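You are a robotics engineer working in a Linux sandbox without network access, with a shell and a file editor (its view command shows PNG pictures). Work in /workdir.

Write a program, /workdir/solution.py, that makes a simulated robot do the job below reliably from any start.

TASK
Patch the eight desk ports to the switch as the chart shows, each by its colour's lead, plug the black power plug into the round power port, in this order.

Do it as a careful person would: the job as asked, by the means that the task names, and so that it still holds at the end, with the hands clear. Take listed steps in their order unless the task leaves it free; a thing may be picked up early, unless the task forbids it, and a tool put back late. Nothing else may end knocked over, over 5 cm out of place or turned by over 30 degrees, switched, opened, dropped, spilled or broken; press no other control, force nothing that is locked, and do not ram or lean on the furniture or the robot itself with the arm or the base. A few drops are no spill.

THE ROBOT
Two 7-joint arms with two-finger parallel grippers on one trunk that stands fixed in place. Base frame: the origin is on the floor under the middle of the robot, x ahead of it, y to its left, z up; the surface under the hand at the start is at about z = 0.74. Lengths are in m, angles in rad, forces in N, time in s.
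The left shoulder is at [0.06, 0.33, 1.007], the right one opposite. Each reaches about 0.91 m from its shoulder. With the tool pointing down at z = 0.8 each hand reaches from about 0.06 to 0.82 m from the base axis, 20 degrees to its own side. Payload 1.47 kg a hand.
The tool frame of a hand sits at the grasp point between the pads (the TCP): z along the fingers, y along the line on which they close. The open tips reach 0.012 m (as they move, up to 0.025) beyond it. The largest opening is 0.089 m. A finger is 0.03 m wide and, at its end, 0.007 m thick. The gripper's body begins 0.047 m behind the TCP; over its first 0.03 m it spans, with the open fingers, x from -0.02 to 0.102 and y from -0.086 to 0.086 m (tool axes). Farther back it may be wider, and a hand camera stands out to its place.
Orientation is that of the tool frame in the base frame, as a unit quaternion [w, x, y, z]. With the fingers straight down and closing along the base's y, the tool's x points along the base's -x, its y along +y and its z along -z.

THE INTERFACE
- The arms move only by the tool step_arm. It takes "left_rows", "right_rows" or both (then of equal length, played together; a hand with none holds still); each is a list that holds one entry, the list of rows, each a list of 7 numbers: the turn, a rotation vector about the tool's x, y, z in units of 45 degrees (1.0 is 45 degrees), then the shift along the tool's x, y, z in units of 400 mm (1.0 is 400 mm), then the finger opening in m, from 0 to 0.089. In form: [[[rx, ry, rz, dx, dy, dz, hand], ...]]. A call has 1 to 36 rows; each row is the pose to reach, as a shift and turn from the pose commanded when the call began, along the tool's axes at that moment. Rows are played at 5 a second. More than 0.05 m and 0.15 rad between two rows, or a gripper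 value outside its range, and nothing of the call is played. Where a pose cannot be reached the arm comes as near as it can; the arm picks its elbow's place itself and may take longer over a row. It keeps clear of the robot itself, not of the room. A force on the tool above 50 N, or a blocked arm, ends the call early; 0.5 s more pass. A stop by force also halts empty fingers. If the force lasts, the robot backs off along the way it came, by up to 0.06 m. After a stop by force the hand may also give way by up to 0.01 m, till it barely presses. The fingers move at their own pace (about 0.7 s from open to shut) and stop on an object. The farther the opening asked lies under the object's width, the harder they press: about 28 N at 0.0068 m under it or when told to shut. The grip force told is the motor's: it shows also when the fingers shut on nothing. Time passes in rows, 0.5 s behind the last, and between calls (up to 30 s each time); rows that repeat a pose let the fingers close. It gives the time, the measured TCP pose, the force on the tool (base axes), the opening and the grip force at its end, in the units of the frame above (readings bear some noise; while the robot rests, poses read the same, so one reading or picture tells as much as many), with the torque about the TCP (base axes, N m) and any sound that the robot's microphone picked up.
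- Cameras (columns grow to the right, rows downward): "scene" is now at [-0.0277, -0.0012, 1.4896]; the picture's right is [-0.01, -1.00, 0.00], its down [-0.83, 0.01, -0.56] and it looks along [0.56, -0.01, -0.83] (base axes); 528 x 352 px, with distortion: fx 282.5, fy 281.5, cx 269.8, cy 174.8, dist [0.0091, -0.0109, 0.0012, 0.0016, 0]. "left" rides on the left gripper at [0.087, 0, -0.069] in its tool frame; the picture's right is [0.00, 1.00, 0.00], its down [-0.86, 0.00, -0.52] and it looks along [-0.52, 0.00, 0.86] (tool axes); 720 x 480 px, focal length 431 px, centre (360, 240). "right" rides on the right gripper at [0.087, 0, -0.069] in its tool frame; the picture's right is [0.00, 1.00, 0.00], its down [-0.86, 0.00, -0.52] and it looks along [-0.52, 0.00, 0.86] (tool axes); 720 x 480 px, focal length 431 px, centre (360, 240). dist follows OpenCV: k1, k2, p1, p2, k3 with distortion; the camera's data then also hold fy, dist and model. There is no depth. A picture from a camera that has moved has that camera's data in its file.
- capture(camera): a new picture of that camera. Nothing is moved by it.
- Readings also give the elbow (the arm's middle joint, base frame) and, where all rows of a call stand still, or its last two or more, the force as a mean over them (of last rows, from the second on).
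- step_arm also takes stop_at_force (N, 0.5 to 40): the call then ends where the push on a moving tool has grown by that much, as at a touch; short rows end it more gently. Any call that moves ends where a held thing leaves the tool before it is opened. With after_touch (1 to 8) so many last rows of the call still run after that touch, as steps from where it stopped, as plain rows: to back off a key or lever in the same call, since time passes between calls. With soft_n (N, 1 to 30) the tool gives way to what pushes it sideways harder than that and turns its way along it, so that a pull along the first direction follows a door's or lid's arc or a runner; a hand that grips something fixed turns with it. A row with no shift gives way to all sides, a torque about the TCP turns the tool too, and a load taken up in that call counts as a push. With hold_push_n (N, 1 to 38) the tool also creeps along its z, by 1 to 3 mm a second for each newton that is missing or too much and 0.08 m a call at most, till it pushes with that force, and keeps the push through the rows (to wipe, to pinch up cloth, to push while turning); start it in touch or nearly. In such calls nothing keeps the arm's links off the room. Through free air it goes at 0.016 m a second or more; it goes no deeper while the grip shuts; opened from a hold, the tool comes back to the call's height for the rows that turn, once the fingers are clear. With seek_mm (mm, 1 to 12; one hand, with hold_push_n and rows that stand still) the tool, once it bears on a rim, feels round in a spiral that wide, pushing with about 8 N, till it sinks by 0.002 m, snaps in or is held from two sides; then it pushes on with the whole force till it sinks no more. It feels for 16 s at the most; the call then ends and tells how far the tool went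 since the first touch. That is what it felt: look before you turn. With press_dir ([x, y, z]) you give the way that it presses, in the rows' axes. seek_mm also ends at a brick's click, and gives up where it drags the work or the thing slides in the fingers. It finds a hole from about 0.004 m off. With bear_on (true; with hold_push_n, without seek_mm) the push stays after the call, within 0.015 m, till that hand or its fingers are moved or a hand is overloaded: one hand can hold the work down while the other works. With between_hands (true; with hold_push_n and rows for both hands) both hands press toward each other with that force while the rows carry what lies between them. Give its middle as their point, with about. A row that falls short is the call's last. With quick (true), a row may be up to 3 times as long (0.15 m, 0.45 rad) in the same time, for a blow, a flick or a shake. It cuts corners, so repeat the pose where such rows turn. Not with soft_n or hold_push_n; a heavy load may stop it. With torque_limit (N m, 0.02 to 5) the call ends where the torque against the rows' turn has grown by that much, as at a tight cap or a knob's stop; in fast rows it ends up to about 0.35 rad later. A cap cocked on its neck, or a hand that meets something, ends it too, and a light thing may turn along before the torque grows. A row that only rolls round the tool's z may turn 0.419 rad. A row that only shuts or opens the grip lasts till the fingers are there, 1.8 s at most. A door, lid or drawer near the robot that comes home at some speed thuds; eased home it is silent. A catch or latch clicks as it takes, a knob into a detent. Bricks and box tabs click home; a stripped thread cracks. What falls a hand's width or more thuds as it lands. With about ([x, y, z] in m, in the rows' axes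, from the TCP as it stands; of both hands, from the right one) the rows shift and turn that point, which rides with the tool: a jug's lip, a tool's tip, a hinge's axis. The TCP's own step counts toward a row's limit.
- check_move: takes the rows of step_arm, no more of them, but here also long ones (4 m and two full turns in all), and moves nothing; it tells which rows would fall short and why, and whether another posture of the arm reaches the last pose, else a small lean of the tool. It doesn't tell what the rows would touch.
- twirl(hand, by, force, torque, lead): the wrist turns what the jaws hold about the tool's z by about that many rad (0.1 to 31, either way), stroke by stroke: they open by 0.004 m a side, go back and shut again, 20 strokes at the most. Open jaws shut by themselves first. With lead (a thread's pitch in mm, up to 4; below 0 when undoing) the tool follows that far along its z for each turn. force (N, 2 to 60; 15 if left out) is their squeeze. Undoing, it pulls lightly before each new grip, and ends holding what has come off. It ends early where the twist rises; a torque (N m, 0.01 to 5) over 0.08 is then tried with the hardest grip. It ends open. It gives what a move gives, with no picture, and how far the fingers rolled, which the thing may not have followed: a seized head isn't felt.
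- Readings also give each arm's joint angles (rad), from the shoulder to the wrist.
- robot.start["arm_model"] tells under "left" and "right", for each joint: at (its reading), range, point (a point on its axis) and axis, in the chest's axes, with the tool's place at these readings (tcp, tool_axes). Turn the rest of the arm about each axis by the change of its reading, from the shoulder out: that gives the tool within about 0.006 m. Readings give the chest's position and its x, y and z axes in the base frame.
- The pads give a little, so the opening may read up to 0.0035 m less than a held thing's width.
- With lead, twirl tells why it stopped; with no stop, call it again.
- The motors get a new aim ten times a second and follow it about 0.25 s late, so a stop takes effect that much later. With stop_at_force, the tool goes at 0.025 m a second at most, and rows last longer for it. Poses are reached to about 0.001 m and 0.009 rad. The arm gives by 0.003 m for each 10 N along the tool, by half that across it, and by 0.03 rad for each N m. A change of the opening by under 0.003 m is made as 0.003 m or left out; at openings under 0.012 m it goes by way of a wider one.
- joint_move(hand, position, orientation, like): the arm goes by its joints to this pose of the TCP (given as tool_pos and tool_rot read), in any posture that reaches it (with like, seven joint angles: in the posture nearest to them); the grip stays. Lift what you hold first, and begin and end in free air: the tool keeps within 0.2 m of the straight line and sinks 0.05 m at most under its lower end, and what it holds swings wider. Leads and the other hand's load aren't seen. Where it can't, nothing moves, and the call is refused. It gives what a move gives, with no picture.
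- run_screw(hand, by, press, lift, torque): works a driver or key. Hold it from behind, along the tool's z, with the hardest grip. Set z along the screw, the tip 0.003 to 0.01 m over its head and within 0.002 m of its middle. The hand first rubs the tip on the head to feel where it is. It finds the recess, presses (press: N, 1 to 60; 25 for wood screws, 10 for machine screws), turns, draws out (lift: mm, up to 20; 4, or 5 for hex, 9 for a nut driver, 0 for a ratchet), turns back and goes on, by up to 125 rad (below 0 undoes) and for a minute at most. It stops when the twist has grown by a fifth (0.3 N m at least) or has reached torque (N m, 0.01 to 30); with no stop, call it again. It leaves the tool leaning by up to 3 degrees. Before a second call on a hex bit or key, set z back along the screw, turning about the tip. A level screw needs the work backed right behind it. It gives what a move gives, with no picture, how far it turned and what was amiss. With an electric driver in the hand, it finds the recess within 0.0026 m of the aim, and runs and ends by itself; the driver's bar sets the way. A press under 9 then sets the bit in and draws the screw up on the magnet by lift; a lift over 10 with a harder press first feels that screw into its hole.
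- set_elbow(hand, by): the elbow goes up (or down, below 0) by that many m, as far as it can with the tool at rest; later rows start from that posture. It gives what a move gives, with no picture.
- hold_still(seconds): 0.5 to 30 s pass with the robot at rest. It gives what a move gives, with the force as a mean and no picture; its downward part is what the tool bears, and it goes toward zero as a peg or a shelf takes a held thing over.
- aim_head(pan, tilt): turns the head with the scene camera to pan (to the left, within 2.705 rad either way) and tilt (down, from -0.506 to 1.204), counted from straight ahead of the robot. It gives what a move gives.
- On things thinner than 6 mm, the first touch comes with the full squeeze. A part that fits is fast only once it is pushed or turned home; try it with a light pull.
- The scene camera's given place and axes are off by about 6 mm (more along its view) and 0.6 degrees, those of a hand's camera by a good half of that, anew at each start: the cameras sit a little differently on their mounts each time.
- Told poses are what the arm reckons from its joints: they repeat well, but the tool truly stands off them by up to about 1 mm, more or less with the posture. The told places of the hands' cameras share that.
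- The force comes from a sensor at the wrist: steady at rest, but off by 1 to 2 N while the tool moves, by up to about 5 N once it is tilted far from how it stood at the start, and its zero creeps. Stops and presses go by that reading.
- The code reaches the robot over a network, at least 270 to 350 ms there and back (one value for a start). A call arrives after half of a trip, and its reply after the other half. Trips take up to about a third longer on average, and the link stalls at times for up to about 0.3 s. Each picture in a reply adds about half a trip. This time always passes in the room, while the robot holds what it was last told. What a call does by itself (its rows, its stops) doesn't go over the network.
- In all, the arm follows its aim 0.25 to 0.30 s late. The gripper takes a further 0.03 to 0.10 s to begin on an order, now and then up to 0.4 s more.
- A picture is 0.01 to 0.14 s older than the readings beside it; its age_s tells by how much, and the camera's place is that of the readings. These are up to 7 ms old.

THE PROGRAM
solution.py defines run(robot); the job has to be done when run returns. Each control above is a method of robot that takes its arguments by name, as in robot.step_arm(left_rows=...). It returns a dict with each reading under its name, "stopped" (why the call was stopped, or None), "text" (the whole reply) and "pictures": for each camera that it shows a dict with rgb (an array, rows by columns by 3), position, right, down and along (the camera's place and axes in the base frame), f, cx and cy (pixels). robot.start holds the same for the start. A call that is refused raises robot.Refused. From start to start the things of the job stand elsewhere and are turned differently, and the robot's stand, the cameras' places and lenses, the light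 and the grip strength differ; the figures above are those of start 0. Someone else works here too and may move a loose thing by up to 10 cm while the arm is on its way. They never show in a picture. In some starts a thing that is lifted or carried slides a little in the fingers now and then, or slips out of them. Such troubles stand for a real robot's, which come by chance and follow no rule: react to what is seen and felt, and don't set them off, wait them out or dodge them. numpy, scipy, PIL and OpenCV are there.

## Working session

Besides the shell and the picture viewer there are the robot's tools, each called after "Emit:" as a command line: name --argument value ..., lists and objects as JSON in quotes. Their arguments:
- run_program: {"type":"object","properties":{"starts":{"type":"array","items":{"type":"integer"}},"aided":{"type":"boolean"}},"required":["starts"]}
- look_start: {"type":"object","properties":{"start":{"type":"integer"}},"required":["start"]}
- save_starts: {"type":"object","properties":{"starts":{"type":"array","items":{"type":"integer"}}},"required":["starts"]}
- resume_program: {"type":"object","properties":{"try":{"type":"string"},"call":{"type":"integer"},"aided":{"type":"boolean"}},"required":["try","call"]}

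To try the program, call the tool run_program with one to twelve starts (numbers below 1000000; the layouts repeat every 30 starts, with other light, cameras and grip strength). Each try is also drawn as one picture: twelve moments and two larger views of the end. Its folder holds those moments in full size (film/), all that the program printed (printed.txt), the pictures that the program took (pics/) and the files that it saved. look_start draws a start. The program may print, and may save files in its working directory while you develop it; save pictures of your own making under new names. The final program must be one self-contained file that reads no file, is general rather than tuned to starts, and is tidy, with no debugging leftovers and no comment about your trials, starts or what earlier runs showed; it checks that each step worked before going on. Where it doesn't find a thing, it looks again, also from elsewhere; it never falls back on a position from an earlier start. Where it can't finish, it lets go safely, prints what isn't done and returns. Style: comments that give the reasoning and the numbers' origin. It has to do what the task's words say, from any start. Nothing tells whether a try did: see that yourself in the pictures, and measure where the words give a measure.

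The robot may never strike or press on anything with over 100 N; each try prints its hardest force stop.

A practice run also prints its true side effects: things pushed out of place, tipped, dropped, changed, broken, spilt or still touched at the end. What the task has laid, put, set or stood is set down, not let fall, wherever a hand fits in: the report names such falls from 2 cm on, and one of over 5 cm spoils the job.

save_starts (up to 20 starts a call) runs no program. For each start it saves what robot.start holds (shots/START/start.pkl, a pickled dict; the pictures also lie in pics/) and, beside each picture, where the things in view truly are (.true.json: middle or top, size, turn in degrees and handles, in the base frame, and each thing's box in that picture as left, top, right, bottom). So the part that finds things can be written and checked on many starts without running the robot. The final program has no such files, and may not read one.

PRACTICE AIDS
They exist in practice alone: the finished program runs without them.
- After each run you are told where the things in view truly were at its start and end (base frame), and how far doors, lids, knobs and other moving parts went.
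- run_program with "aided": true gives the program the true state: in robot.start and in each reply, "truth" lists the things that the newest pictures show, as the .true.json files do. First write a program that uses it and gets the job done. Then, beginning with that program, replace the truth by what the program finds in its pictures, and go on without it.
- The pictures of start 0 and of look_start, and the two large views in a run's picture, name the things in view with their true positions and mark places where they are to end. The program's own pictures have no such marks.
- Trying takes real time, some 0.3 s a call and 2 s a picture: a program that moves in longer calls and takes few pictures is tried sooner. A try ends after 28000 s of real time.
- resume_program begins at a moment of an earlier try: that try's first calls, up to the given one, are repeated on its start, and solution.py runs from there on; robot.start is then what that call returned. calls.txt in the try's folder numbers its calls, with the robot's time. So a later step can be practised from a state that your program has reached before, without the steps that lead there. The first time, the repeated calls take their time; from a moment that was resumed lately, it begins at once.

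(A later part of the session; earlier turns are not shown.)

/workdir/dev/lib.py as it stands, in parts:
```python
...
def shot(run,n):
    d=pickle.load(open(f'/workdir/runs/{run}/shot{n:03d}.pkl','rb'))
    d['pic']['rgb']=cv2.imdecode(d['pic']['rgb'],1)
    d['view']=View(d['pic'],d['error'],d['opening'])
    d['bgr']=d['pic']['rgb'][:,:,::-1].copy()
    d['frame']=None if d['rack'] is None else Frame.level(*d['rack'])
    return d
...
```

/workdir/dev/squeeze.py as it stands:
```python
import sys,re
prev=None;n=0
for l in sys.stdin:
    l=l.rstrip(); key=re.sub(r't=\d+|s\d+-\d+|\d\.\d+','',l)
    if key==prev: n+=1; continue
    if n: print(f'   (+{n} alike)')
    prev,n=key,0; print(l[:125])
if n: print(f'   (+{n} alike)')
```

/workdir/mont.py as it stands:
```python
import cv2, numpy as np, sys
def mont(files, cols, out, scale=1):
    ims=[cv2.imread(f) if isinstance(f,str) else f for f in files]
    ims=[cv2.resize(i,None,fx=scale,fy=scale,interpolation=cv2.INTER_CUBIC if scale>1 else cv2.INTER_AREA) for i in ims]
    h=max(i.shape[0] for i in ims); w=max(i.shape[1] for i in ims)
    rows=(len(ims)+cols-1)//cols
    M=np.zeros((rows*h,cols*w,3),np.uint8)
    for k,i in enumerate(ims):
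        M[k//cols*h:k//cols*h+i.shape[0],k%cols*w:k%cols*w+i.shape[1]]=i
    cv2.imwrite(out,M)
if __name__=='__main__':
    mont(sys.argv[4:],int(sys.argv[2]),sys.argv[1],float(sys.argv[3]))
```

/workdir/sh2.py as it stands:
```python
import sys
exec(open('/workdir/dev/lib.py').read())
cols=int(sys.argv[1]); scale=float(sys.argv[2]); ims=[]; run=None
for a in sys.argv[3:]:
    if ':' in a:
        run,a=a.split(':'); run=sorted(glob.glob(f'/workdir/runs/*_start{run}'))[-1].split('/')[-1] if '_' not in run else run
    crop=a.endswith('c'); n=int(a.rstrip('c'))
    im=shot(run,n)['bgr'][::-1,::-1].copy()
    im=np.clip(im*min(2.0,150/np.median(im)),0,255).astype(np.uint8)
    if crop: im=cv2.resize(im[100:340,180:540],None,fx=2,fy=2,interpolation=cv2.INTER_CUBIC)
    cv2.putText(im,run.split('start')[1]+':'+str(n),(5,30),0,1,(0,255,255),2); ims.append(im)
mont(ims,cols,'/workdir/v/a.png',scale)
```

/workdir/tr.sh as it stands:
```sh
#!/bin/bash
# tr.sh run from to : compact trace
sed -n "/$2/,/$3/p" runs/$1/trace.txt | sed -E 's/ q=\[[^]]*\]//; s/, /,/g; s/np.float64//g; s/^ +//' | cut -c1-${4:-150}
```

Emit:
resume_program --try "017_start71" --call 409

```text
start 71: the program ran to its end; ended at 1022 s after 5 calls; force stops 1, the hardest at 50 N; side effects: net blue lead a is still touched; net red lead is still touched; net green lead is still touched; net blue lead is still touched; picture: runs/018_start71/film.png
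truly, at the start (base frame, m): red patch lead middle [0.529, 0.389, 0.744]; red plug middle [0.645, 0.428, 0.746], turned -82.0 degrees; red plug middle [0.653, 0.398, 0.746], turned -76.0 degrees; yellow patch lead middle [0.448, 0.236, 0.742]; yellow plug middle [0.567, 0.268, 0.746], turned -83.0 degrees; yellow plug middle [0.571, 0.235, 0.746], turned -83.0 degrees; green patch lead middle [0.472, 0.415, 0.744]; green plug middle [0.571, 0.49, 0.746], turned -56.0 degrees; green plug middle [0.58, 0.47, 0.746], turned -60.0 degrees; blue patch lead middle [0.617, 0.369, 0.743]; blue plug middle [0.734, 0.329, 0.746], turned -118.0 degrees; blue plug middle [0.718, 0.299, 0.746], turned -116.0 degrees; orange patch lead middle [0.481, -0.17, 0.743]; orange plug middle [0.586, -0.234, 0.746], turned -133.0 degrees; orange plug middle [0.564, -0.26, 0.746], turned -123.0 degrees; purple patch lead middle [0.509, -0.4, 0.744]
truly, at the end (base frame, m): red patch lead middle [0.557, 0.152, 0.774]; red plug middle [0.59, 0.11, 0.772], turned -89.0 degrees; yellow patch lead middle [0.57, 0.115, 0.776]; yellow plug middle [0.59, 0.17, 0.772], turned -91.0 degrees; green patch lead middle [0.563, 0.136, 0.774]; green plug middle [0.59, 0.08, 0.772], turned -90.0 degrees; blue patch lead middle [0.56, 0.142, 0.789]; blue plug middle [0.586, 0.14, 0.773], turned -90.0 degrees; blue plug middle [0.695, 0.081, 0.825], turned -91.0 degrees; orange patch lead middle [0.575, 0.071, 0.767]; orange plug middle [0.695, 0.05, 0.825], turned -88.0 degrees; orange plug middle [0.589, -0.009, 0.772], turned -91.0 degrees; purple patch lead middle [0.548, -0.017, 0.789]; purple plug middle [0.589, 0.05, 0.772], turned -88.0 degrees; purple plug middle [0.695, 0.02, 0.825], turned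 -90.0 degrees; white patch lead middle [0.578, 0.035, 0.774]
[0.579, 0.1401, 0.7935] [-34.1, 3.9, 7.5] [-0.01, 0.2, 0.12] 0.0137 None None
[0.5793, 0.1401, 0.7935] [-40.9, 5.1, 10.5] [-0.01, 0.2, 0.12] 0.0137 None None
[0.5794, 0.1401, 0.7935] [-43.8, 5.5, 11.2] [-0.05, 0.16, 0.11] 0.0137 None None
[0.5791, 0.1401, 0.7934] [-5.8, 0.4, 3.5] [-0.06, -0.24, 0.08] 0.0137 None stopped in row 1 (left hand): the force on the tool passed its limit at 50 N (the readings are from after the stop); the commanded pose is now the measured one
```

Emit:
resume_program --try "017_start79" --call 483

```text
start 79: the program ran to its end; ended at 1253 s after 3 calls; force stops 0; side effects: net dc plug is still touched; net pink lead is still touched; picture: runs/019_start79/film.png
truly, at the start (base frame, m): red patch lead middle [0.623, 0.401, 0.743]; red plug middle [0.713, 0.387, 0.746], turned -64.0 degrees; red plug middle [0.727, 0.357, 0.746], turned -64.0 degrees; yellow patch lead middle [0.493, 0.354, 0.744]; yellow plug middle [0.61, 0.334, 0.746], turned -108.0 degrees; yellow plug middle [0.608, 0.3, 0.746], turned -108.0 degrees; green patch lead middle [0.581, 0.532, 0.743]; green plug middle [0.703, 0.516, 0.746], turned -105.0 degrees; green plug middle [0.695, 0.484, 0.746], turned -105.0 degrees; blue patch lead middle [0.419, 0.42, 0.744]; blue plug middle [0.544, 0.424, 0.746], turned -93.0 degrees; blue plug middle [0.536, 0.396, 0.746], turned -88.0 degrees; orange patch lead middle [0.414, -0.137, 0.743]; orange plug middle [0.532, -0.173, 0.746], turned -115.0 degrees; orange plug middle [0.518, -0.203, 0.746], turned -115.0 degrees; purple patch lead middle [0.44, -0.437, 0.743]
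truly, at the end (base frame, m): red patch lead middle [0.532, 0.256, 0.776]; red plug middle [0.645, 0.22, 0.825], turned -90.0 degrees; red plug middle [0.54, 0.16, 0.772], turned -91.0 degrees; yellow patch lead middle [0.504, 0.151, 0.776]; yellow plug middle [0.644, 0.19, 0.825], turned 91.0 degrees; yellow plug middle [0.54, 0.22, 0.772], turned 90.0 degrees; green patch lead middle [0.505, 0.199, 0.778]; green plug middle [0.645, 0.16, 0.825], turned -90.0 degrees; green plug middle [0.54, 0.13, 0.772], turned -91.0 degrees; blue patch lead middle [0.52, 0.119, 0.776]; blue plug middle [0.54, 0.19, 0.772], turned -89.0 degrees; blue plug middle [0.645, 0.13, 0.825], turned -90.0 degrees; orange patch lead middle [0.499, 0.11, 0.768]; orange plug middle [0.645, 0.1, 0.825], turned -91.0 degrees; orange plug middle [0.54, 0.04, 0.772], turned -90.0 degrees; purple patch lead middle [0.504, 0.032, 0.779]
[0.5294, -0.0298, 0.7939] [-28.0, -3.7, 7.6] [-0.16, 0.44, 0.01] 0.0119 None None
[0.53, -0.0297, 0.7938] [-32.9, -5.1, 9.1] [-0.2, 0.5, 0.03] 0.0119 snap None
```

```bash
cd /workdir && ls runs/018_start71/pics | tail -5; python3 - <<'E'
exec(open('/workdir/dev/lib.py').read())
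ims=[]
for n in (19,81,84,85,86,87):
    ims.append(shot('017_start71',n)['bgr'])
ims.append(cv2.imread(sorted(glob.glob('runs/018_start71/pics/*left.png'))[-1]))
out=[]
for im in ims:
    im=cv2.resize(im[::-1,::-1][0:240,260:480].copy(),None,fx=2,fy=2,interpolation=cv2.INTER_CUBIC)
    for y in range(0,480,40): cv2.line(im,(0,y),(15,y),(0,255,255))
    out.append(im)
mont(out,4,'v/a.png',1)
E
```

```text
465_left.json
465_left.png
```

View /workdir/v/a.png

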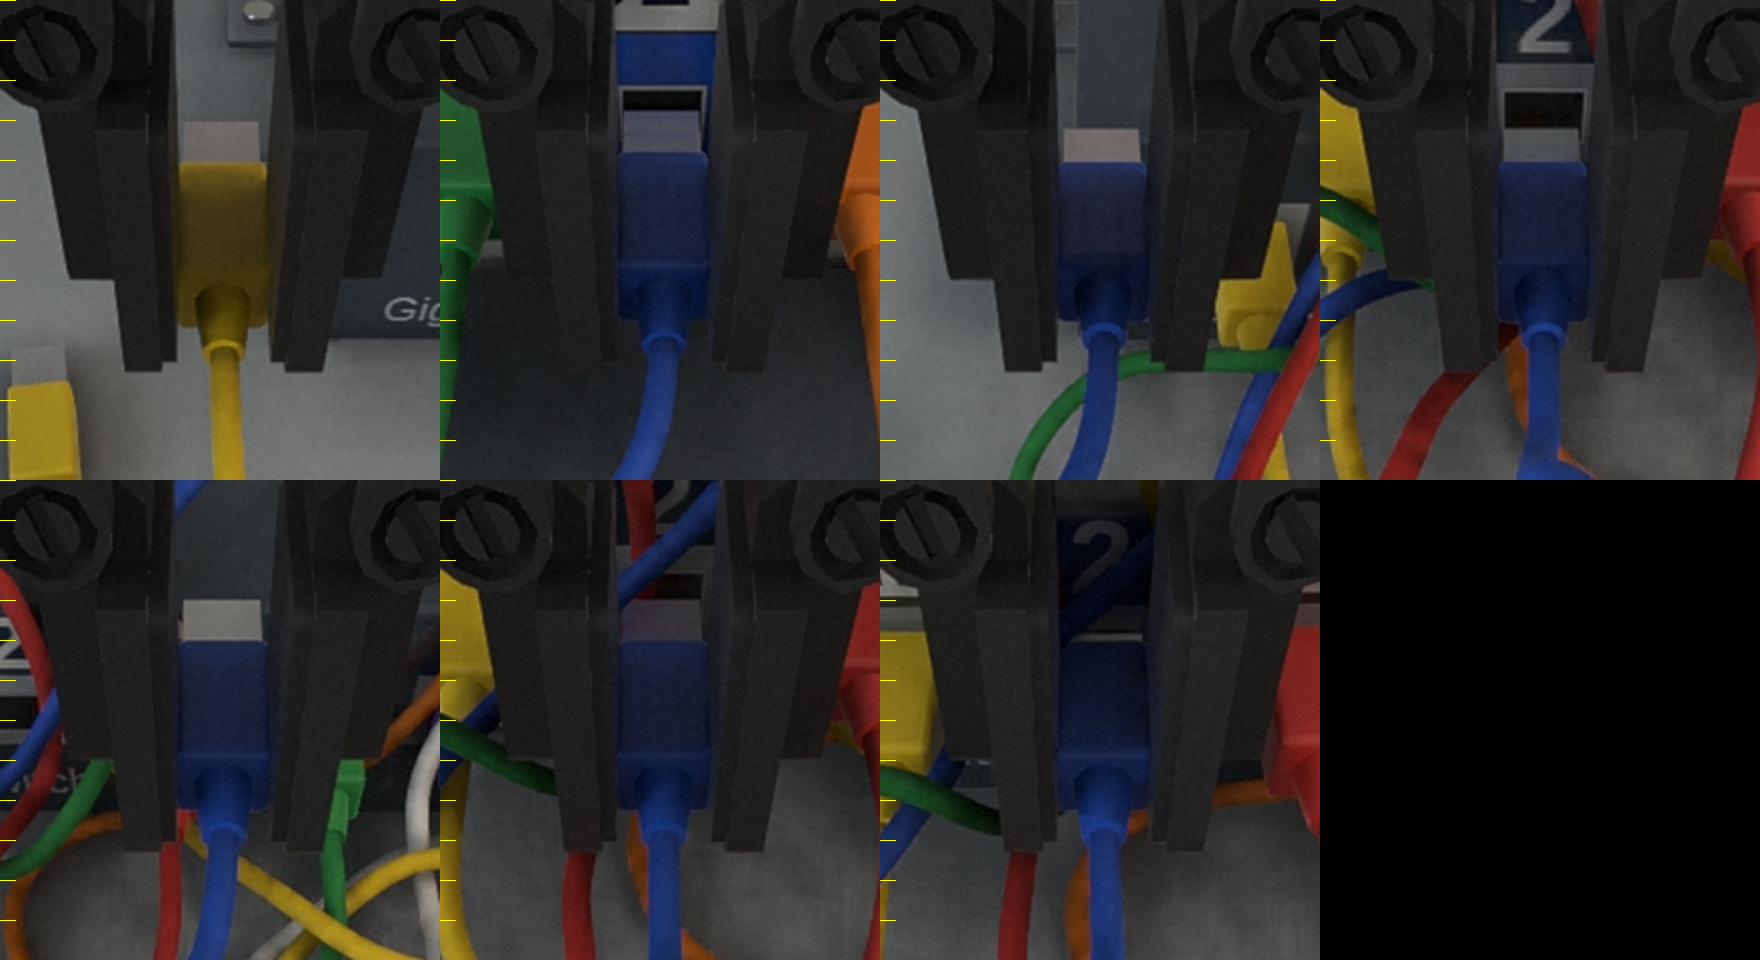

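```bash
cd /workdir && ./sum.sh 017_start74 | python3 dev/squeeze.py; python3 sh2.py 4 0.62 74:16 17 19 20 21 22 24 26 28 110 112 122
```

```text
##### 017_start74
yellow 0 t=84 | l 1.22 outer s17-18
yellow 0 t=122 | l 0.33 direct0 stop short p-8.7 p-5.6 stop s19-23
yellow 0 t=197 | l 3.25 outer s24-25
yellow 0 t=237 | l 0.17 direct0 ODD0.0122 tip tip s26-27
yellow 0 t=280 | l 0.15 direct0 ODD0.0122 tip s28-29
   (+2 alike)
  ok: bl0 bl1
white 0 t=513 | l 0.64 direct0 NOT TAKEN s42-43
white 0 t=531 | r 0.94 direct0 stop NOT TAKEN s44-45
white 0 t=565 | l 2.24 direct0 NOT TAKEN s46-47
white 0 t=602 | r 2.49 direct0 NOT TAKEN s48-49
white 0 t=638 | r 3.64 outer NOT TAKEN s50-52
white 0 t=674 | l 3.66 outer s53-55
  ok: wh0 wh1 or0
orange 1 t=893 | r 0.11 direct0 NOT TAKEN s68-69
orange 1 t=904 | r 2.47 cable stop short s70-71
  ok: or1 pi0 pi1 re0 re1
green 0 t=1211 | l 4.61 cable s92-93
  ok: gr0 gr1 pu0 pu1
yellow 0 t=1463 | l 0.17 direct0 ODD0.0122 tip s110-111
yellow 0 t=1500 short short | l 0.35 direct0 ODD0.0122 tip s112-113
yellow 0 t=1546 | l 0.15 direct0 ODD0.0179 s114-115
yellow 0 t=1584 | l 0.17 direct0 ODD0.0122 tip s116-117
yellow 0 t=1618 | l 0.17 direct0 ODD0.0122 tip tip s118-119
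yellow 0 t=1655 | l 0.17 direct0 ODD0.0122 tip s120-121
yellow 0 t=1701 | l 0.17 direct0 ODD0.0122 tip tip s122-123
black 0 t=1746 | l 0.37 direct0 stop p-9.2 p-9. p-8.4 p-15. p-14. s124-128
black 0 t=1841 | l 0.17 direct0 p-12. p-10.7 p-12.9 p-15.5 p-11.6 p-13. p-11.1 p-12.5 p-14.9 p-12.9 s129-134
black 0 t=1950 | l 0.18 direct0 p-11.5 p-11.4 p-11.6 p-11.8 p-10.5 p-9.5 p-16.4 p-16.2 p-16.9 p-17.6 s135-140
black 0 t=2056 | l 0.18 direct0 p-12.8 p-16. p-18.9 p-15.6 p-14.5 p-10.2 p-10.9 p-13.5 p-11.8 p-14. s141-146
black 0 t=2159 | l 0.15 direct0 stop stop s147-150
black 0 t=2230 | l 0.20 direct0 p-11.7 p-8.9 p-11.9 p-12. p-10.4 p-12.1 p-8.4 p-11.4 p-12.3 p-11.5 s151-156
black 0 t=2338 | l 0.11 direct0 p-12.6 p-12. p-10.8 p-14.5 p-15.4 p-7. SNAP s157-162
end 0 t=2422 s163-163
```

View /workdir/v/a.png

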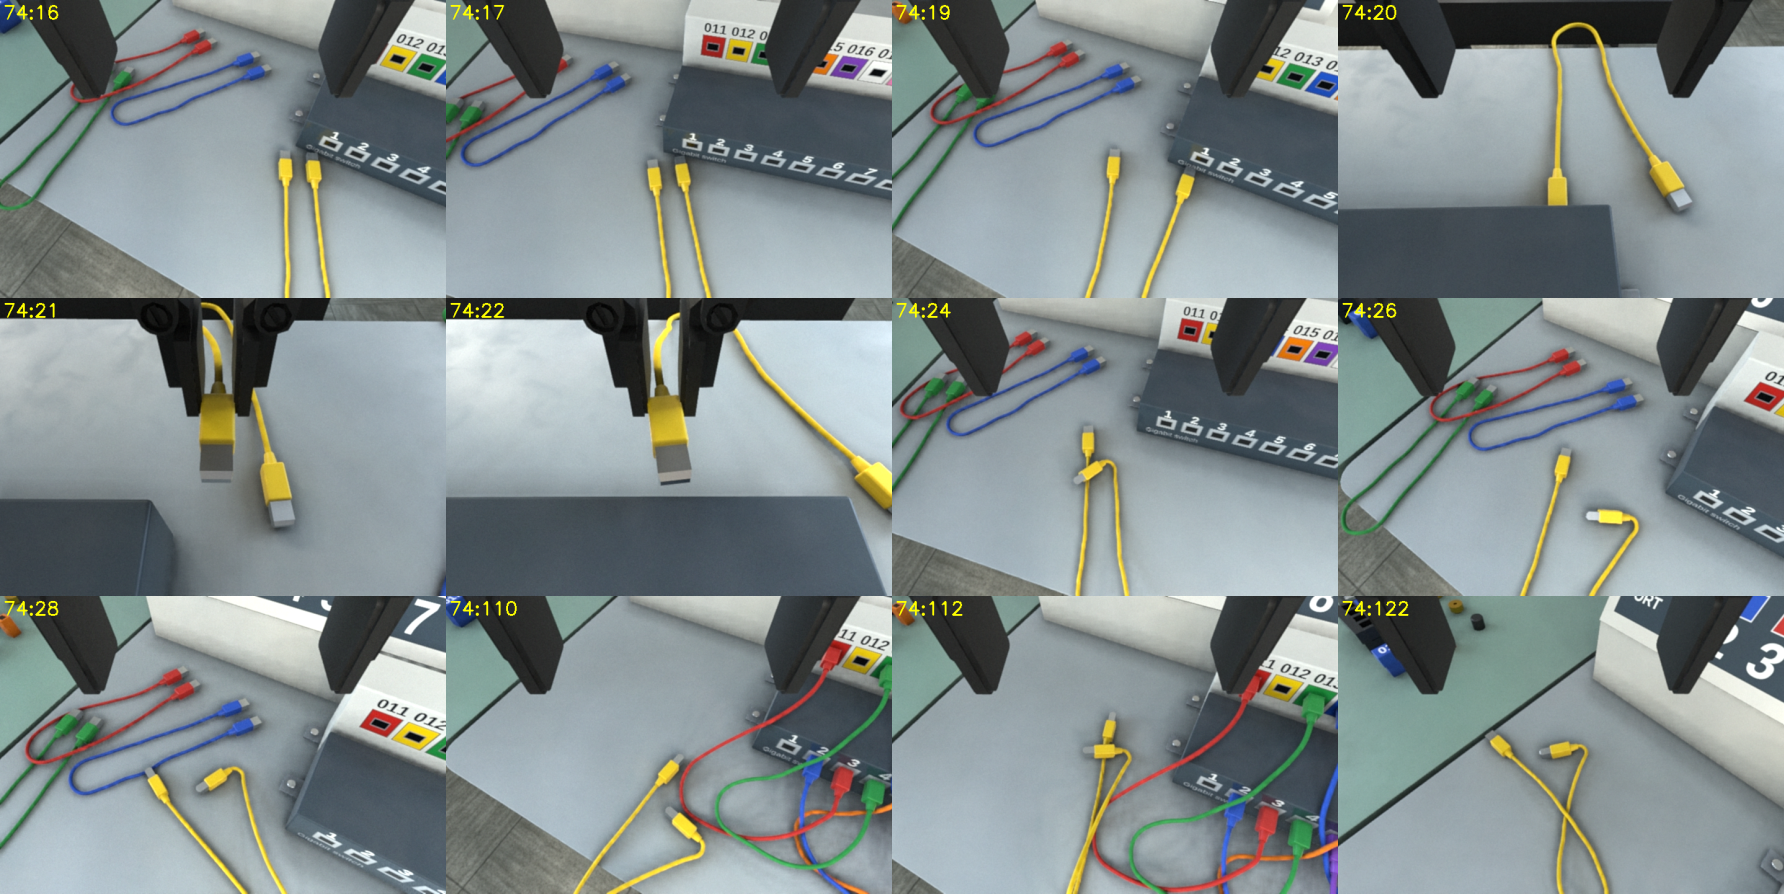

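```bash
cd /workdir && ./tr.sh 017_start74 "shot 19" "shot 22" 150; ./tr.sh 017_start74 "shot 42" "shot 46" 150;  python3 sh2.py 4 0.62 74:42 43 45 47 53 55 129 131 132 134 159 162
```

```text
shot 19
plug [-0.036  0.196  0.   ] 0.32 0.87 (0.0,0.0025)
plug [-0.025  0.111  0.   ] -0.02 0.87 (0.0,0.0025)
grip left [0.414 0.276 0.767 3.133 0.    0.   ] cost 0.33 direct0  
spot [-0.065  0.15  -0.   ] -0.02
l t=131.0 p=[-0.0356,0.1111,0.1273,3.1316,-0.0,0.002] miss=0.5/0.002 F=[0.1,0.4,0.4] w=0.089  
shot 20
plug [-0.034  0.193  0.   ] 0.34 0.87 (0.0,0.0025)
plug [-0.034  0.109  0.   ] 0.0 0.7 (0.0,0.0025)
l t=133.7 p=[-0.0447,0.1097,0.1273,3.1536,0.0,0.002] miss=0.8/0.002 F=[0.0,0.0,0.2] w=0.0227  
l t=137.9 p=[-0.0443,0.1085,0.0434,3.1536,-0.002,0.0] miss=0.9/0.002 F=[-0.1,0.0,0.1] w=0.0227  
l t=138.9 p=[-0.0458,0.1095,0.0425,3.1536,-0.002,0.0] miss=1.1/0.002 F=[-0.3,-0.1,0.2] w=0.0227  
l t=140.8 p=[-0.0456,0.1095,0.0266,3.1536,-0.002,0.0] miss=0.9/0.002 F=[0.0,-0.1,0.3] w=0.0227  
l t=142.0 p=[-0.0456,0.1094,0.0267,3.1536,-0.002,0.0] miss=0.8/0.002 F=[-0.1,-0.2,0.5] w=0.0134  
width 0.0134 
check every row is in reach
l t=150.2 p=[-0.0472,0.1655,0.088,3.1516,-0.002,0.0] miss=0.8/0.001 F=[-0.1,-0.1,0.2] w=0.0134  
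shot 21
l t=153.5 p=[-0.0383,0.1424,0.0769,3.1616,-0.0,0.0] miss=44.2/0.009 F=[-0.1,0.0,-0.1] w=0.0141  stopped in row 6 (left hand): the force on the tool ch
l t=155.1 p=[-0.0467,0.1433,0.0882,3.1536,-0.0,0.0] miss=0.9/0.008 F=[-0.1,0.0,-0.2] w=0.0141  
l t=160.8 p=[-0.0468,0.0656,0.0883,3.1456,-0.0,0.0] miss=0.7/0.007 F=[-0.2,0.0,0.2] w=0.0141  
shot 22
shot 42
plug [ 0.178 -0.212  0.   ] -0.48 0.86 (0.0,0.0025)
plug [ 0.194 -0.183  0.   ] -0.46 0.82 (0.0,0.0025)
grip left [ 0.639 -0.012  0.768  2.69   0.08   0.   ] cost 0.64 direct0  
spot [ 0.194 -0.183  0.   ] -0.46
l t=526.3 p=[0.1858,-0.1793,0.1282,2.6852,0.0781,-0.0003] miss=0.5/0.004 F=[-0.1,-1.0,0.3] w=0.089  
shot 43
plug [ 0.191 -0.185  0.   ] -0.44 0.8 (0.0,0.0025)
plug [ 0.176 -0.215  0.   ] -0.46 0.73 (0.0,0.0025)
not taken
l t=529.0 p=[0.186,-0.1793,0.1277,2.6852,0.0781,-0.0003] miss=0.4/0.004 F=[-0.3,-0.2,0.2] w=0.0227  
l t=531.2 p=[0.1855,-0.1793,0.1599,2.6852,0.0781,-0.0003] miss=0.6/0.004 F=[0.0,-0.4,-0.1] w=0.0227  
== white 0 531.2
l t=536.8 p=[0.1361,-0.1966,0.22,0.0,-0.0,-0.004] miss=0.4/0.004 F=[-0.3,-0.5,0.2] w=0.0883  
shot 44
plug [ 0.178 -0.212  0.   ] -0.46 0.86 (0.0,0.0025)
plug [ 0.194 -0.184  0.   ] -0.5 0.8 (0.0,0.0025)
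grip right [ 0.635 -0.015  0.768 -3.643  0.08   0.   ] cost 0.94 direct0  
spot [ 0.194 -0.184  0.   ] -0.5
l t=540.6 p=[0.0616,-0.1455,0.2605,0.002,0.002,-0.004] miss=0.9/0.002 F=[-0.1,-0.6,0.8] w=0.089  
l t=543.4 p=[-0.1752,0.3964,0.3101,1.201,0.0005,-0.0028] miss=1.6/0.003 F=[-0.1,-0.2,0.1] w=0.089  
r t=548.7 p=[0.1877,-0.1802,0.1266,-3.6433,0.08,0.0019] miss=2.1/0.002 F=[0.0,0.2,0.1] w=0.089  
shot 45
plug [ 0.196 -0.181  0.   ] -0.46 0.87 (0.0,0.0025)
plug [ 0.179 -0.21   0.   ] -0.46 0.75 (0.0,0.0025)
r t=550.9 p=[0.1889,-0.1775,0.1267,-3.598,0.0781,-0.0003] miss=1.6/0.005 F=[-0.1,0.2,-0.3] w=0.0227  
r t=555.1 p=[0.1887,-0.1776,0.043,-3.602,0.0796,0.0022] miss=1.3/0.002 F=[-0.1,0.1,0.1] w=0.0227  
r t=556.1 p=[0.1878,-0.1769,0.0445,-3.6019,0.0781,-0.0002] miss=0.6/0.002 F=[0.0,-0.1,-0.1] w=0.0227  
r t=558.3 p=[0.1886,-0.1756,0.0336,-3.5997,0.0799,-0.0081] miss=5.9/0.008 F=[0.5,-0.1,0.2] w=0.0227  stopped in row 5 (right hand): the force on the t
not taken
r t=559.4 p=[0.1878,-0.177,0.0338,-3.5997,0.0799,-0.0081] miss=1.6/0.000 F=[-0.2,-0.3,-0.2] w=0.0227  
r t=565.2 p=[0.1883,-0.1759,0.16,-3.6021,0.0811,0.0046] miss=0.5/0.013 F=[0.3,-0.4,-0.4] w=0.0227  
== white 0 565.2
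r t=572.3 p=[0.1358,-0.1974,0.22,-0.0,0.004,0.002] miss=0.5/0.004 F=[-0.1,-0.2,-0.2] w=0.0883  
shot 46
```

View /workdir/v/a.png

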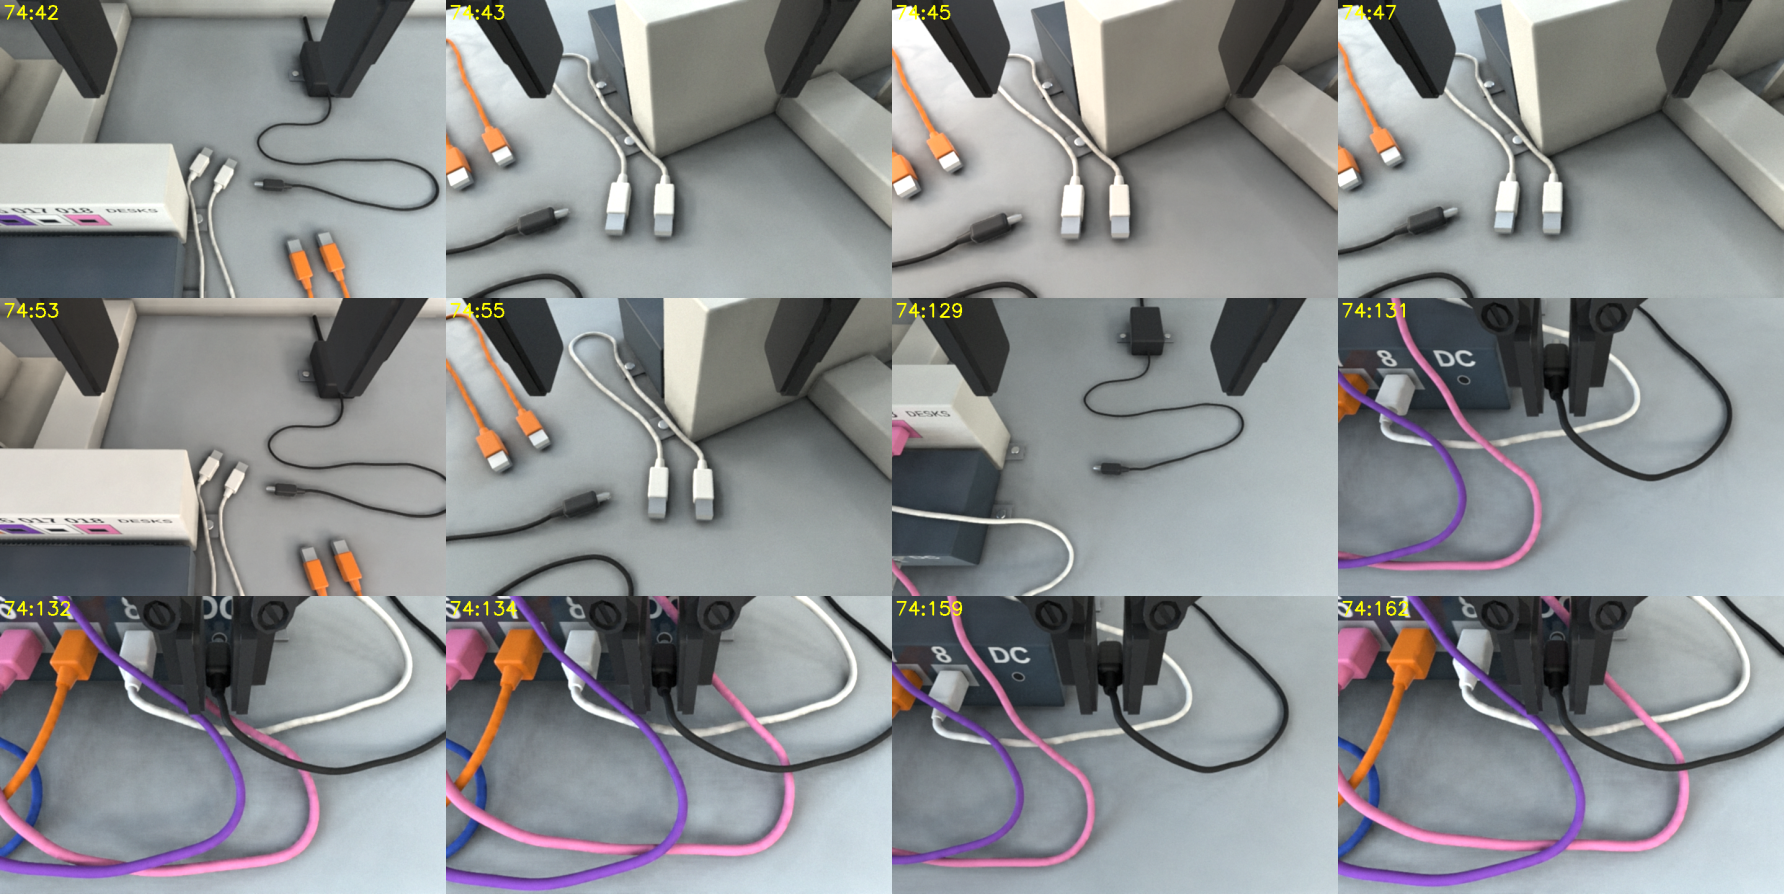

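```bash
cd /workdir && ./sum.sh 017_start57 017_start73 017_start75 017_start81 017_start83 017_start54 017_start55 017_start56 017_start78 017_start79| grep -v "^black" | python3 dev/squeeze.py | grep -v "^  ok"; python3 sh2.py 4 0.62 57:27 28 30 32 34 92 95 98 101 104 108 112
```

```text
##### 017_start57
white 0 t=85 | r 0.49 direct0 NOT TAKEN s17-18
yellow 0 t=215 NO GRIP s27-27
yellow 0 t=219 | l 4.16 cable stop short s28-29
yellow 0 t=261 | r 3.85 cable stop short s30-31
yellow 0 t=297 | l 3.85 outer s32-33
   (+3 alike)
purple 0 t=994 | r 0.40 direct0 stop stop short s80-83
yellow 0 t=1190 | l 6.30 cable s92-93
yellow 1 t=1275 | r 0.38 direct1 NOT TAKEN s98-100
yellow 1 t=1300 | l 0.49 direct1 stop short stop short stop short s101-102
   (+1 alike)
yellow 1 t=1380 | l 0.39 direct1 stop s105-107
yellow 1 t=1440 | l 0.37 direct1 ODD0.0173 s108-109
   (+1 alike)
yellow 1 t=1512 | l 1.00 direct1 NOT TAKEN s112-113
end 0 t=1634 s120-120
##### 017_start73
yellow 0 t=86 | r 1.48 outer s17-18
white 0 t=245 | r 0.12 direct0 stop stop stop s27-30
white 1 t=361 | r 4.36 cable s35-36
white 1 t=396 | r 5.32 cable stop short s37-38
white 1 t=435 | r 0.03 direct1 stop NOT TAKEN s39-40
orange 0 t=525 | r 3.96 cable NOT TAKEN s45-49
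orange 0 t=560 | l 4.53 cable s50-54
orange 0 t=614 | r 4.20 cable s55-57
   (+2 alike)
orange 1 t=782 | r 0.03 direct0 ODD0.0119 tip tip s69-70
orange 1 t=826 | r 0.03 direct0 ODD0.0177 s71-72
orange 1 t=865 | r 0.03 direct0 ODD0.0119 tip tip s73-74
orange 1 t=901 | r 0.03 direct0 ODD0.0119 tip s75-76
   (+1 alike)
orange 1 t=983 | r 0.03 direct0 ODD0.0119 tip tip s79-80
   (+1 alike)
red 0 t=1172 | l 0.41 direct0 stop p-4.9 SNAP s91-94
purple 0 t=1384 | r 2.74 cable s107-108
pink 0 t=1528 | r 4.09 cable s117-118
orange 1 t=1660 | r 0.03 direct0 ODD0.0119 tip tip s127-128
orange 1 t=1700 | r 0.03 direct0 ODD0.0119 tip s129-130
orange 1 t=1739 | r 0.03 direct0 ODD0.016 s131-132
orange 1 t=1778 | r 0.03 direct0 ODD0.018 stop s133-134
orange 1 t=1816 | r 0.03 direct0 ODD0.0177 s135-136
orange 1 t=1855 | r 0.03 direct0 ODD0.0119 tip s137-138
orange 1 t=1906 | r 0.03 direct0 p-2.3 p-1.9 SNAP s139-144
end 0 t=2090 s151-151
##### 017_start75
green 1 t=588 | l 3.64 cable stop NOT TAKEN s53-55
green 1 t=614 | l 2.74 cable s56-58
blue 0 t=806 | l 0.35 direct1 stop NOT TAKEN s71-72
   (+3 alike)
blue 0 t=907 | l 2.60 cable s79-80
   (+1 alike)
end 0 t=1277 s103-103
##### 017_start81
white 1 t=134 | r 0.03 direct1 p-11.5 p-12.7 p-11.9 p-4.1 SNAP s21-24
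orange 0 t=286 | r 0.08 direct1 p-12. p-11.7 p-11.2 p-3. SNAP s33-36
blue 0 t=504 | l 3.03 cable s49-50
pink 0 t=639 | r 0.42 direct0 p-12.3 p-12.8 p-12.9 p-6.8 SNAP s59-62
pink 1 t=708 | r 0.03 direct1 p-12.2 p-12.4 p-11.2 p-5.2 SNAP s63-66
purple 1 t=946 | r 0.05 direct1 p-14.7 p-15.3 p-15.4 p-3.5 SNAP s80-84
end 0 t=1343 s110-110
##### 017_start83
pink 0 t=508 | r 2.60 cable s50-51
green 0 t=878 | l 0.36 direct0 LEFT short tip LOST s76-77
end 0 t=1088 s91-91
##### 017_start54
yellow 0 t=177 | l 1.22 outer s25-26
green 0 t=740 | l 0.61 direct0 stop stop short s67-70
end 0 t=1180 s95-95
##### 017_start55
yellow 0 t=182 | l 1.22 outer s25-26
orange 0 t=316 | r 2.33 cable s35-37
end 0 t=1109 s93-93
##### 017_start56
yellow 0 t=411 | l 3.89 cable stop s41-42
yellow 0 t=445 | l 3.08 cable s43-44
yellow 0 t=488 | l 5.92 cable outer s45-46
yellow 0 t=524 NO GRIP s47-49
yellow 0 t=538 | l 3.12 cable s50-54
yellow 1 t=637 | l 0.40 direct1 stop NOT TAKEN s59-60
green 0 t=834 | l 1.62 s73-74
red 0 t=1002 | l 3.55 outer NOT TAKEN s83-84
red 0 t=1015 | l 2.90 cable s85-86
end 0 t=1380 s110-110
##### 017_start78
yellow 1 t=130 | l 0.32 direct1 short !REFUSED p-4.8 SNAP s21-24
green 0 t=717 | l 1.59 s65-66
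end 0 t=1482 s119-119
##### 017_start79
white 0 t=91 | r 2.58 cable s17-18
yellow 0 t=454 NO GRIP s43-43
yellow 0 t=458 | l 2.49 cable s44-47
yellow 0 t=500 | l 5.52 cable stop NOT TAKEN s48-49
yellow 0 t=525 NO GRIP s50-50
yellow 0 t=528 | l 4.00 cable s51-52
yellow 0 t=562 | l 0.03 direct0 LEFT short tip LOST s53-54
end 0 t=1726 s131-131
```

View /workdir/v/a.png

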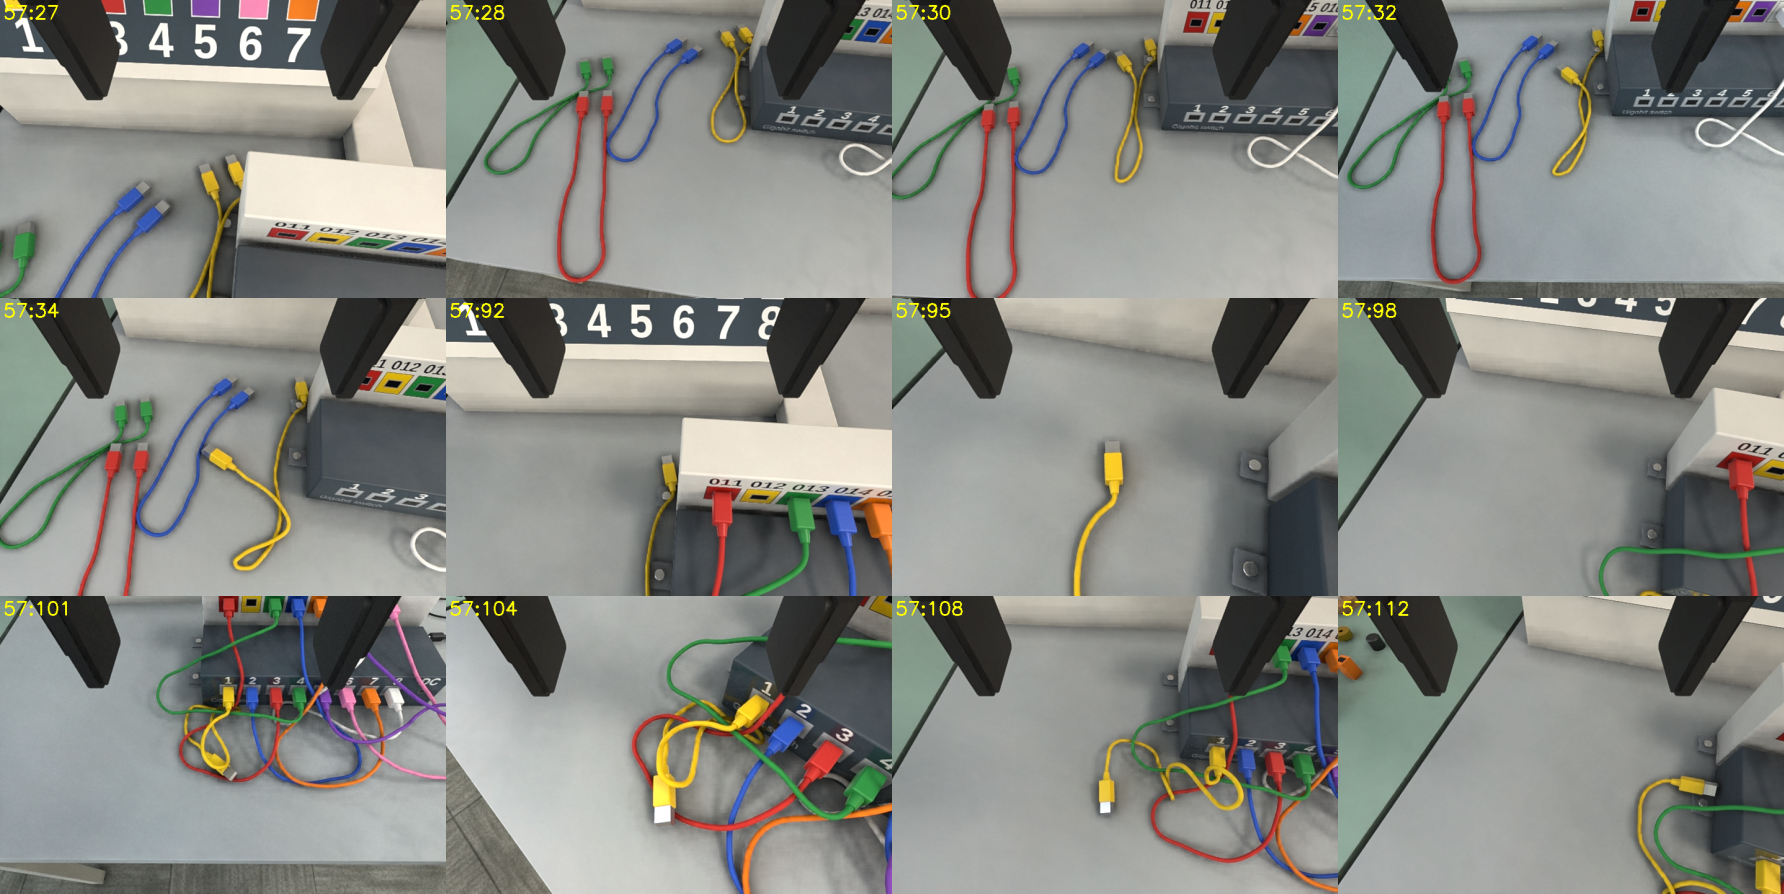

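```bash
cd /workdir && ./tr.sh 017_start57 "shot 27" "shot 34" 135 | grep -v "w=0.08"; ./tr.sh 017_start56 "shot 41" "shot 43" 135| grep -v "w=0.08"; python3 sh2.py 4 0.62 56:41 43 45 47 50 55 79:43 44 48 50 53 55
```

```text
shot 27
plug [0.176 0.177 0.   ] 0.47 0.85 (0.0,0.0025)
no grip
== yellow 0 218.7
shot 28
plug [0.176 0.176 0.   ] 0.45 0.88 None
plug [0.193 0.148 0.   ] 0.32 0.71 (0.0,0.0025)
grip left [0.501 0.206 0.765 3.313 0.    0.   ] cost 4.16  cable 
spot [-0.08   0.045 -0.   ] -0.48
shot 29
l t=234.4 p=[0.0004,0.1911,0.1249,3.3159,0.0038,-0.0023] miss=0.5/0.004 F=[-0.1,0.0,-0.1] w=0.0157  
l t=238.6 p=[-0.0004,0.1913,0.0407,3.3159,0.0036,-0.0043] miss=1.4/0.004 F=[0.0,0.1,-0.1] w=0.0157  
l t=239.7 p=[0.0019,0.191,0.0407,3.3159,0.0036,-0.0043] miss=1.0/0.004 F=[0.0,-0.2,-0.1] w=0.0157  
l t=241.6 p=[0.0019,0.1916,0.025,3.3159,0.0036,-0.0043] miss=1.2/0.004 F=[-0.1,0.1,0.1] w=0.0157  
l t=242.8 p=[0.0016,0.1912,0.0249,3.3119,-0.0002,-0.002] miss=0.7/0.002 F=[0.0,0.2,0.1] w=0.0032  
l t=247.2 p=[-0.0664,0.1992,0.032,2.9894,-0.0101,0.0012] miss=116.7/0.478 F=[3.1,-0.5,0.1] w=0.0032  stopped in row 10 (left hand): the
l t=248.5 p=[-0.0682,0.1994,0.0302,2.9733,-0.0022,0.0018] miss=2.6/0.016 F=[-0.2,0.2,-0.2] w=0.0163  
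l t=254.5 p=[-0.0671,0.1987,0.1576,2.9713,-0.0043,0.0036] miss=2.1/0.018 F=[-0.1,-0.1,-0.2] w=0.0163  
l t=256.1 p=[-0.0666,0.1987,0.2599,2.9733,-0.0,0.0] miss=0.6/0.004 F=[-0.4,-0.1,0.2] w=0.0163  
l t=261.0 p=[-0.2302,0.5456,0.3092,1.201,-0.0017,0.0011] miss=0.4/0.002 F=[0.3,-0.1,0.1] w=0.0163  
== yellow 0 261.0
shot 30
plug [0.121 0.193 0.   ] 0.49 0.89 (0.0,0.0052)
plug [0.16  0.152 0.   ] 0.17 0.84 (0.0,0.0025)
grip right [ 0.465  0.209  0.765 -0.193  0.     0.   ] cost 3.85  cable 
spot [-0.05   0.075 -0.   ] -0.63
shot 31
r t=277.3 p=[-0.0373,0.194,0.1237,-0.1904,0.0022,-0.0018] miss=2.3/0.003 F=[0.1,0.5,-0.2] w=0.0157  
r t=281.5 p=[-0.0375,0.194,0.0396,-0.1904,0.0024,-0.0038] miss=2.5/0.004 F=[0.2,0.4,0.2] w=0.0157  
r t=282.5 p=[-0.0362,0.1925,0.0412,-0.1904,-0.0065,0.0054] miss=0.7/0.007 F=[0.2,0.4,-0.1] w=0.0157  
r t=284.4 p=[-0.0354,0.1925,0.0256,-0.1882,-0.0083,0.0032] miss=0.9/0.008 F=[-0.4,-0.1,1.5] w=0.0157  
r t=285.6 p=[-0.0352,0.1923,0.0251,-0.1904,-0.0064,0.0034] miss=0.7/0.006 F=[0.4,-0.8,1.5] w=0.0035  
r t=289.3 p=[-0.0833,0.2119,0.0308,-0.5365,-0.0074,0.0042] miss=80.1/0.454 F=[2.6,-0.6,0.4] w=0.0035  stopped in row 8 (right hand): th
r t=290.6 p=[-0.0837,0.2124,0.0305,-0.5365,-0.0074,0.0042] miss=0.7/0.000 F=[0.0,0.2,-0.1] w=0.0157  
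r t=296.6 p=[-0.0835,0.2122,0.1605,-0.5365,-0.006,0.0067] miss=0.6/0.002 F=[0.4,0.3,-0.4] w=0.0157  
== yellow 0 296.6
shot 32
plug [0.073 0.198 0.   ] 0.78 0.86 (0.0,0.0052)
plug [0.16 0.15 0.  ] 0.1 0.81 (0.0,0.0025)
grip left [ 0.564  0.207  0.772  0.781 -0.    -0.1  ] cost 3.85   outer
spot [0.025 0.24  0.   ] 0.38
shot 33
plug [0.073 0.199 0.   ] 0.74 0.87 (0.0,0.0052)
plug [0.158 0.152 0.   ] 0.17 0.81 (0.0,0.0052)
l t=313.1 p=[0.0632,0.1938,0.132,0.74,0.0029,-0.0977] miss=0.9/0.003 F=[-0.1,-0.2,0.2] w=0.0227  
l t=317.3 p=[0.0625,0.1937,0.0475,0.74,0.0029,-0.0977] miss=0.9/0.003 F=[0.3,0.0,0.2] w=0.0227  
l t=318.4 p=[0.0634,0.1935,0.0468,0.7396,-0.0037,-0.1037] miss=0.4/0.004 F=[0.0,0.1,0.2] w=0.0227  
l t=320.2 p=[0.0638,0.1937,0.0311,0.7397,-0.003,-0.1019] miss=0.6/0.003 F=[0.0,0.0,0.0] w=0.0227  
l t=321.5 p=[0.0638,0.1938,0.0313,0.7398,-0.0011,-0.1026] miss=0.7/0.003 F=[0.1,-0.3,-0.1] w=0.0141  
width 0.0141 
l t=330.6 p=[0.0149,0.2374,0.0462,0.3831,0.0018,-0.1064] miss=1.0/0.004 F=[0.1,0.0,0.0] w=0.0141  
l t=332.3 p=[0.0152,0.2383,0.0313,0.3831,0.0018,-0.1064] miss=0.7/0.004 F=[0.0,-0.2,0.4] w=0.0141  

l t=333.5 p=[0.0143,0.2384,0.0314,0.3847,-0.0058,-0.1029] miss=0.2/0.005 F=[-0.1,-0.1,0.3] w=0.0227  
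l t=339.5 p=[0.0147,0.239,0.1599,0.3846,-0.0061,-0.1048] miss=0.8/0.005 F=[0.0,0.0,-0.1] w=0.0227  
== yellow 0 339.5
shot 34
shot 41
plug [0.197 0.202 0.   ] -0.35 0.87 (0.0,0.0025)
plug [0.186 0.171 0.   ] -0.35 0.87 (0.0,0.0025)
grip left [0.481 0.242 0.765 3.01  0.    0.   ] cost 3.89  cable 
spot [0.1  0.27 0.  ] 3.0
shot 42
l t=425.8 p=[0.0826,0.2261,0.1241,3.0075,-0.002,-0.0001] miss=0.8/0.002 F=[0.0,0.4,0.4] w=0.0155  
l t=430.1 p=[0.0827,0.2257,0.0404,3.0055,-0.002,-0.0001] miss=0.9/0.004 F=[0.1,-0.2,0.1] w=0.0155  
l t=431.2 p=[0.083,0.227,0.0402,3.0135,-0.002,-0.0001] miss=0.8/0.004 F=[0.5,0.1,-0.1] w=0.0155  
l t=433.3 p=[0.0832,0.2263,0.0253,3.0135,-0.002,-0.0001] miss=0.8/0.004 F=[0.2,0.6,1.5] w=0.0155  stopped in row 5 (left hand): the for
l t=434.8 p=[0.0831,0.2263,0.0253,3.0135,-0.002,-0.0001] miss=0.1/0.000 F=[-0.1,0.2,0.5] w=0.0036  
l t=438.0 p=[0.1158,0.2689,0.0306,3.0155,-0.002,-0.0001] miss=1.4/0.002 F=[-0.1,-0.1,-0.3] w=0.0036  
l t=439.4 p=[0.1157,0.2679,0.0301,3.0135,-0.002,-0.0001] miss=0.6/0.000 F=[0.0,-0.1,0.0] w=0.0164  
l t=445.4 p=[0.1157,0.2681,0.1605,3.0135,-0.002,-0.0001] miss=0.8/0.000 F=[0.1,0.1,-0.5] w=0.0164  
== yellow 0 445.4
shot 43Traceback (most recent call last):
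  File "/workdir/sh2.py", line 8, in <module>
    im=shot(run,n)['bgr'][::-1,::-1].copy()
       ~~~~^^^^^^^
  File "<string>", line 12, in shot
FileNotFoundError: [Errno 2] No such file or directory: '/workdir/runs/019_start79/shot043.pkl'
```

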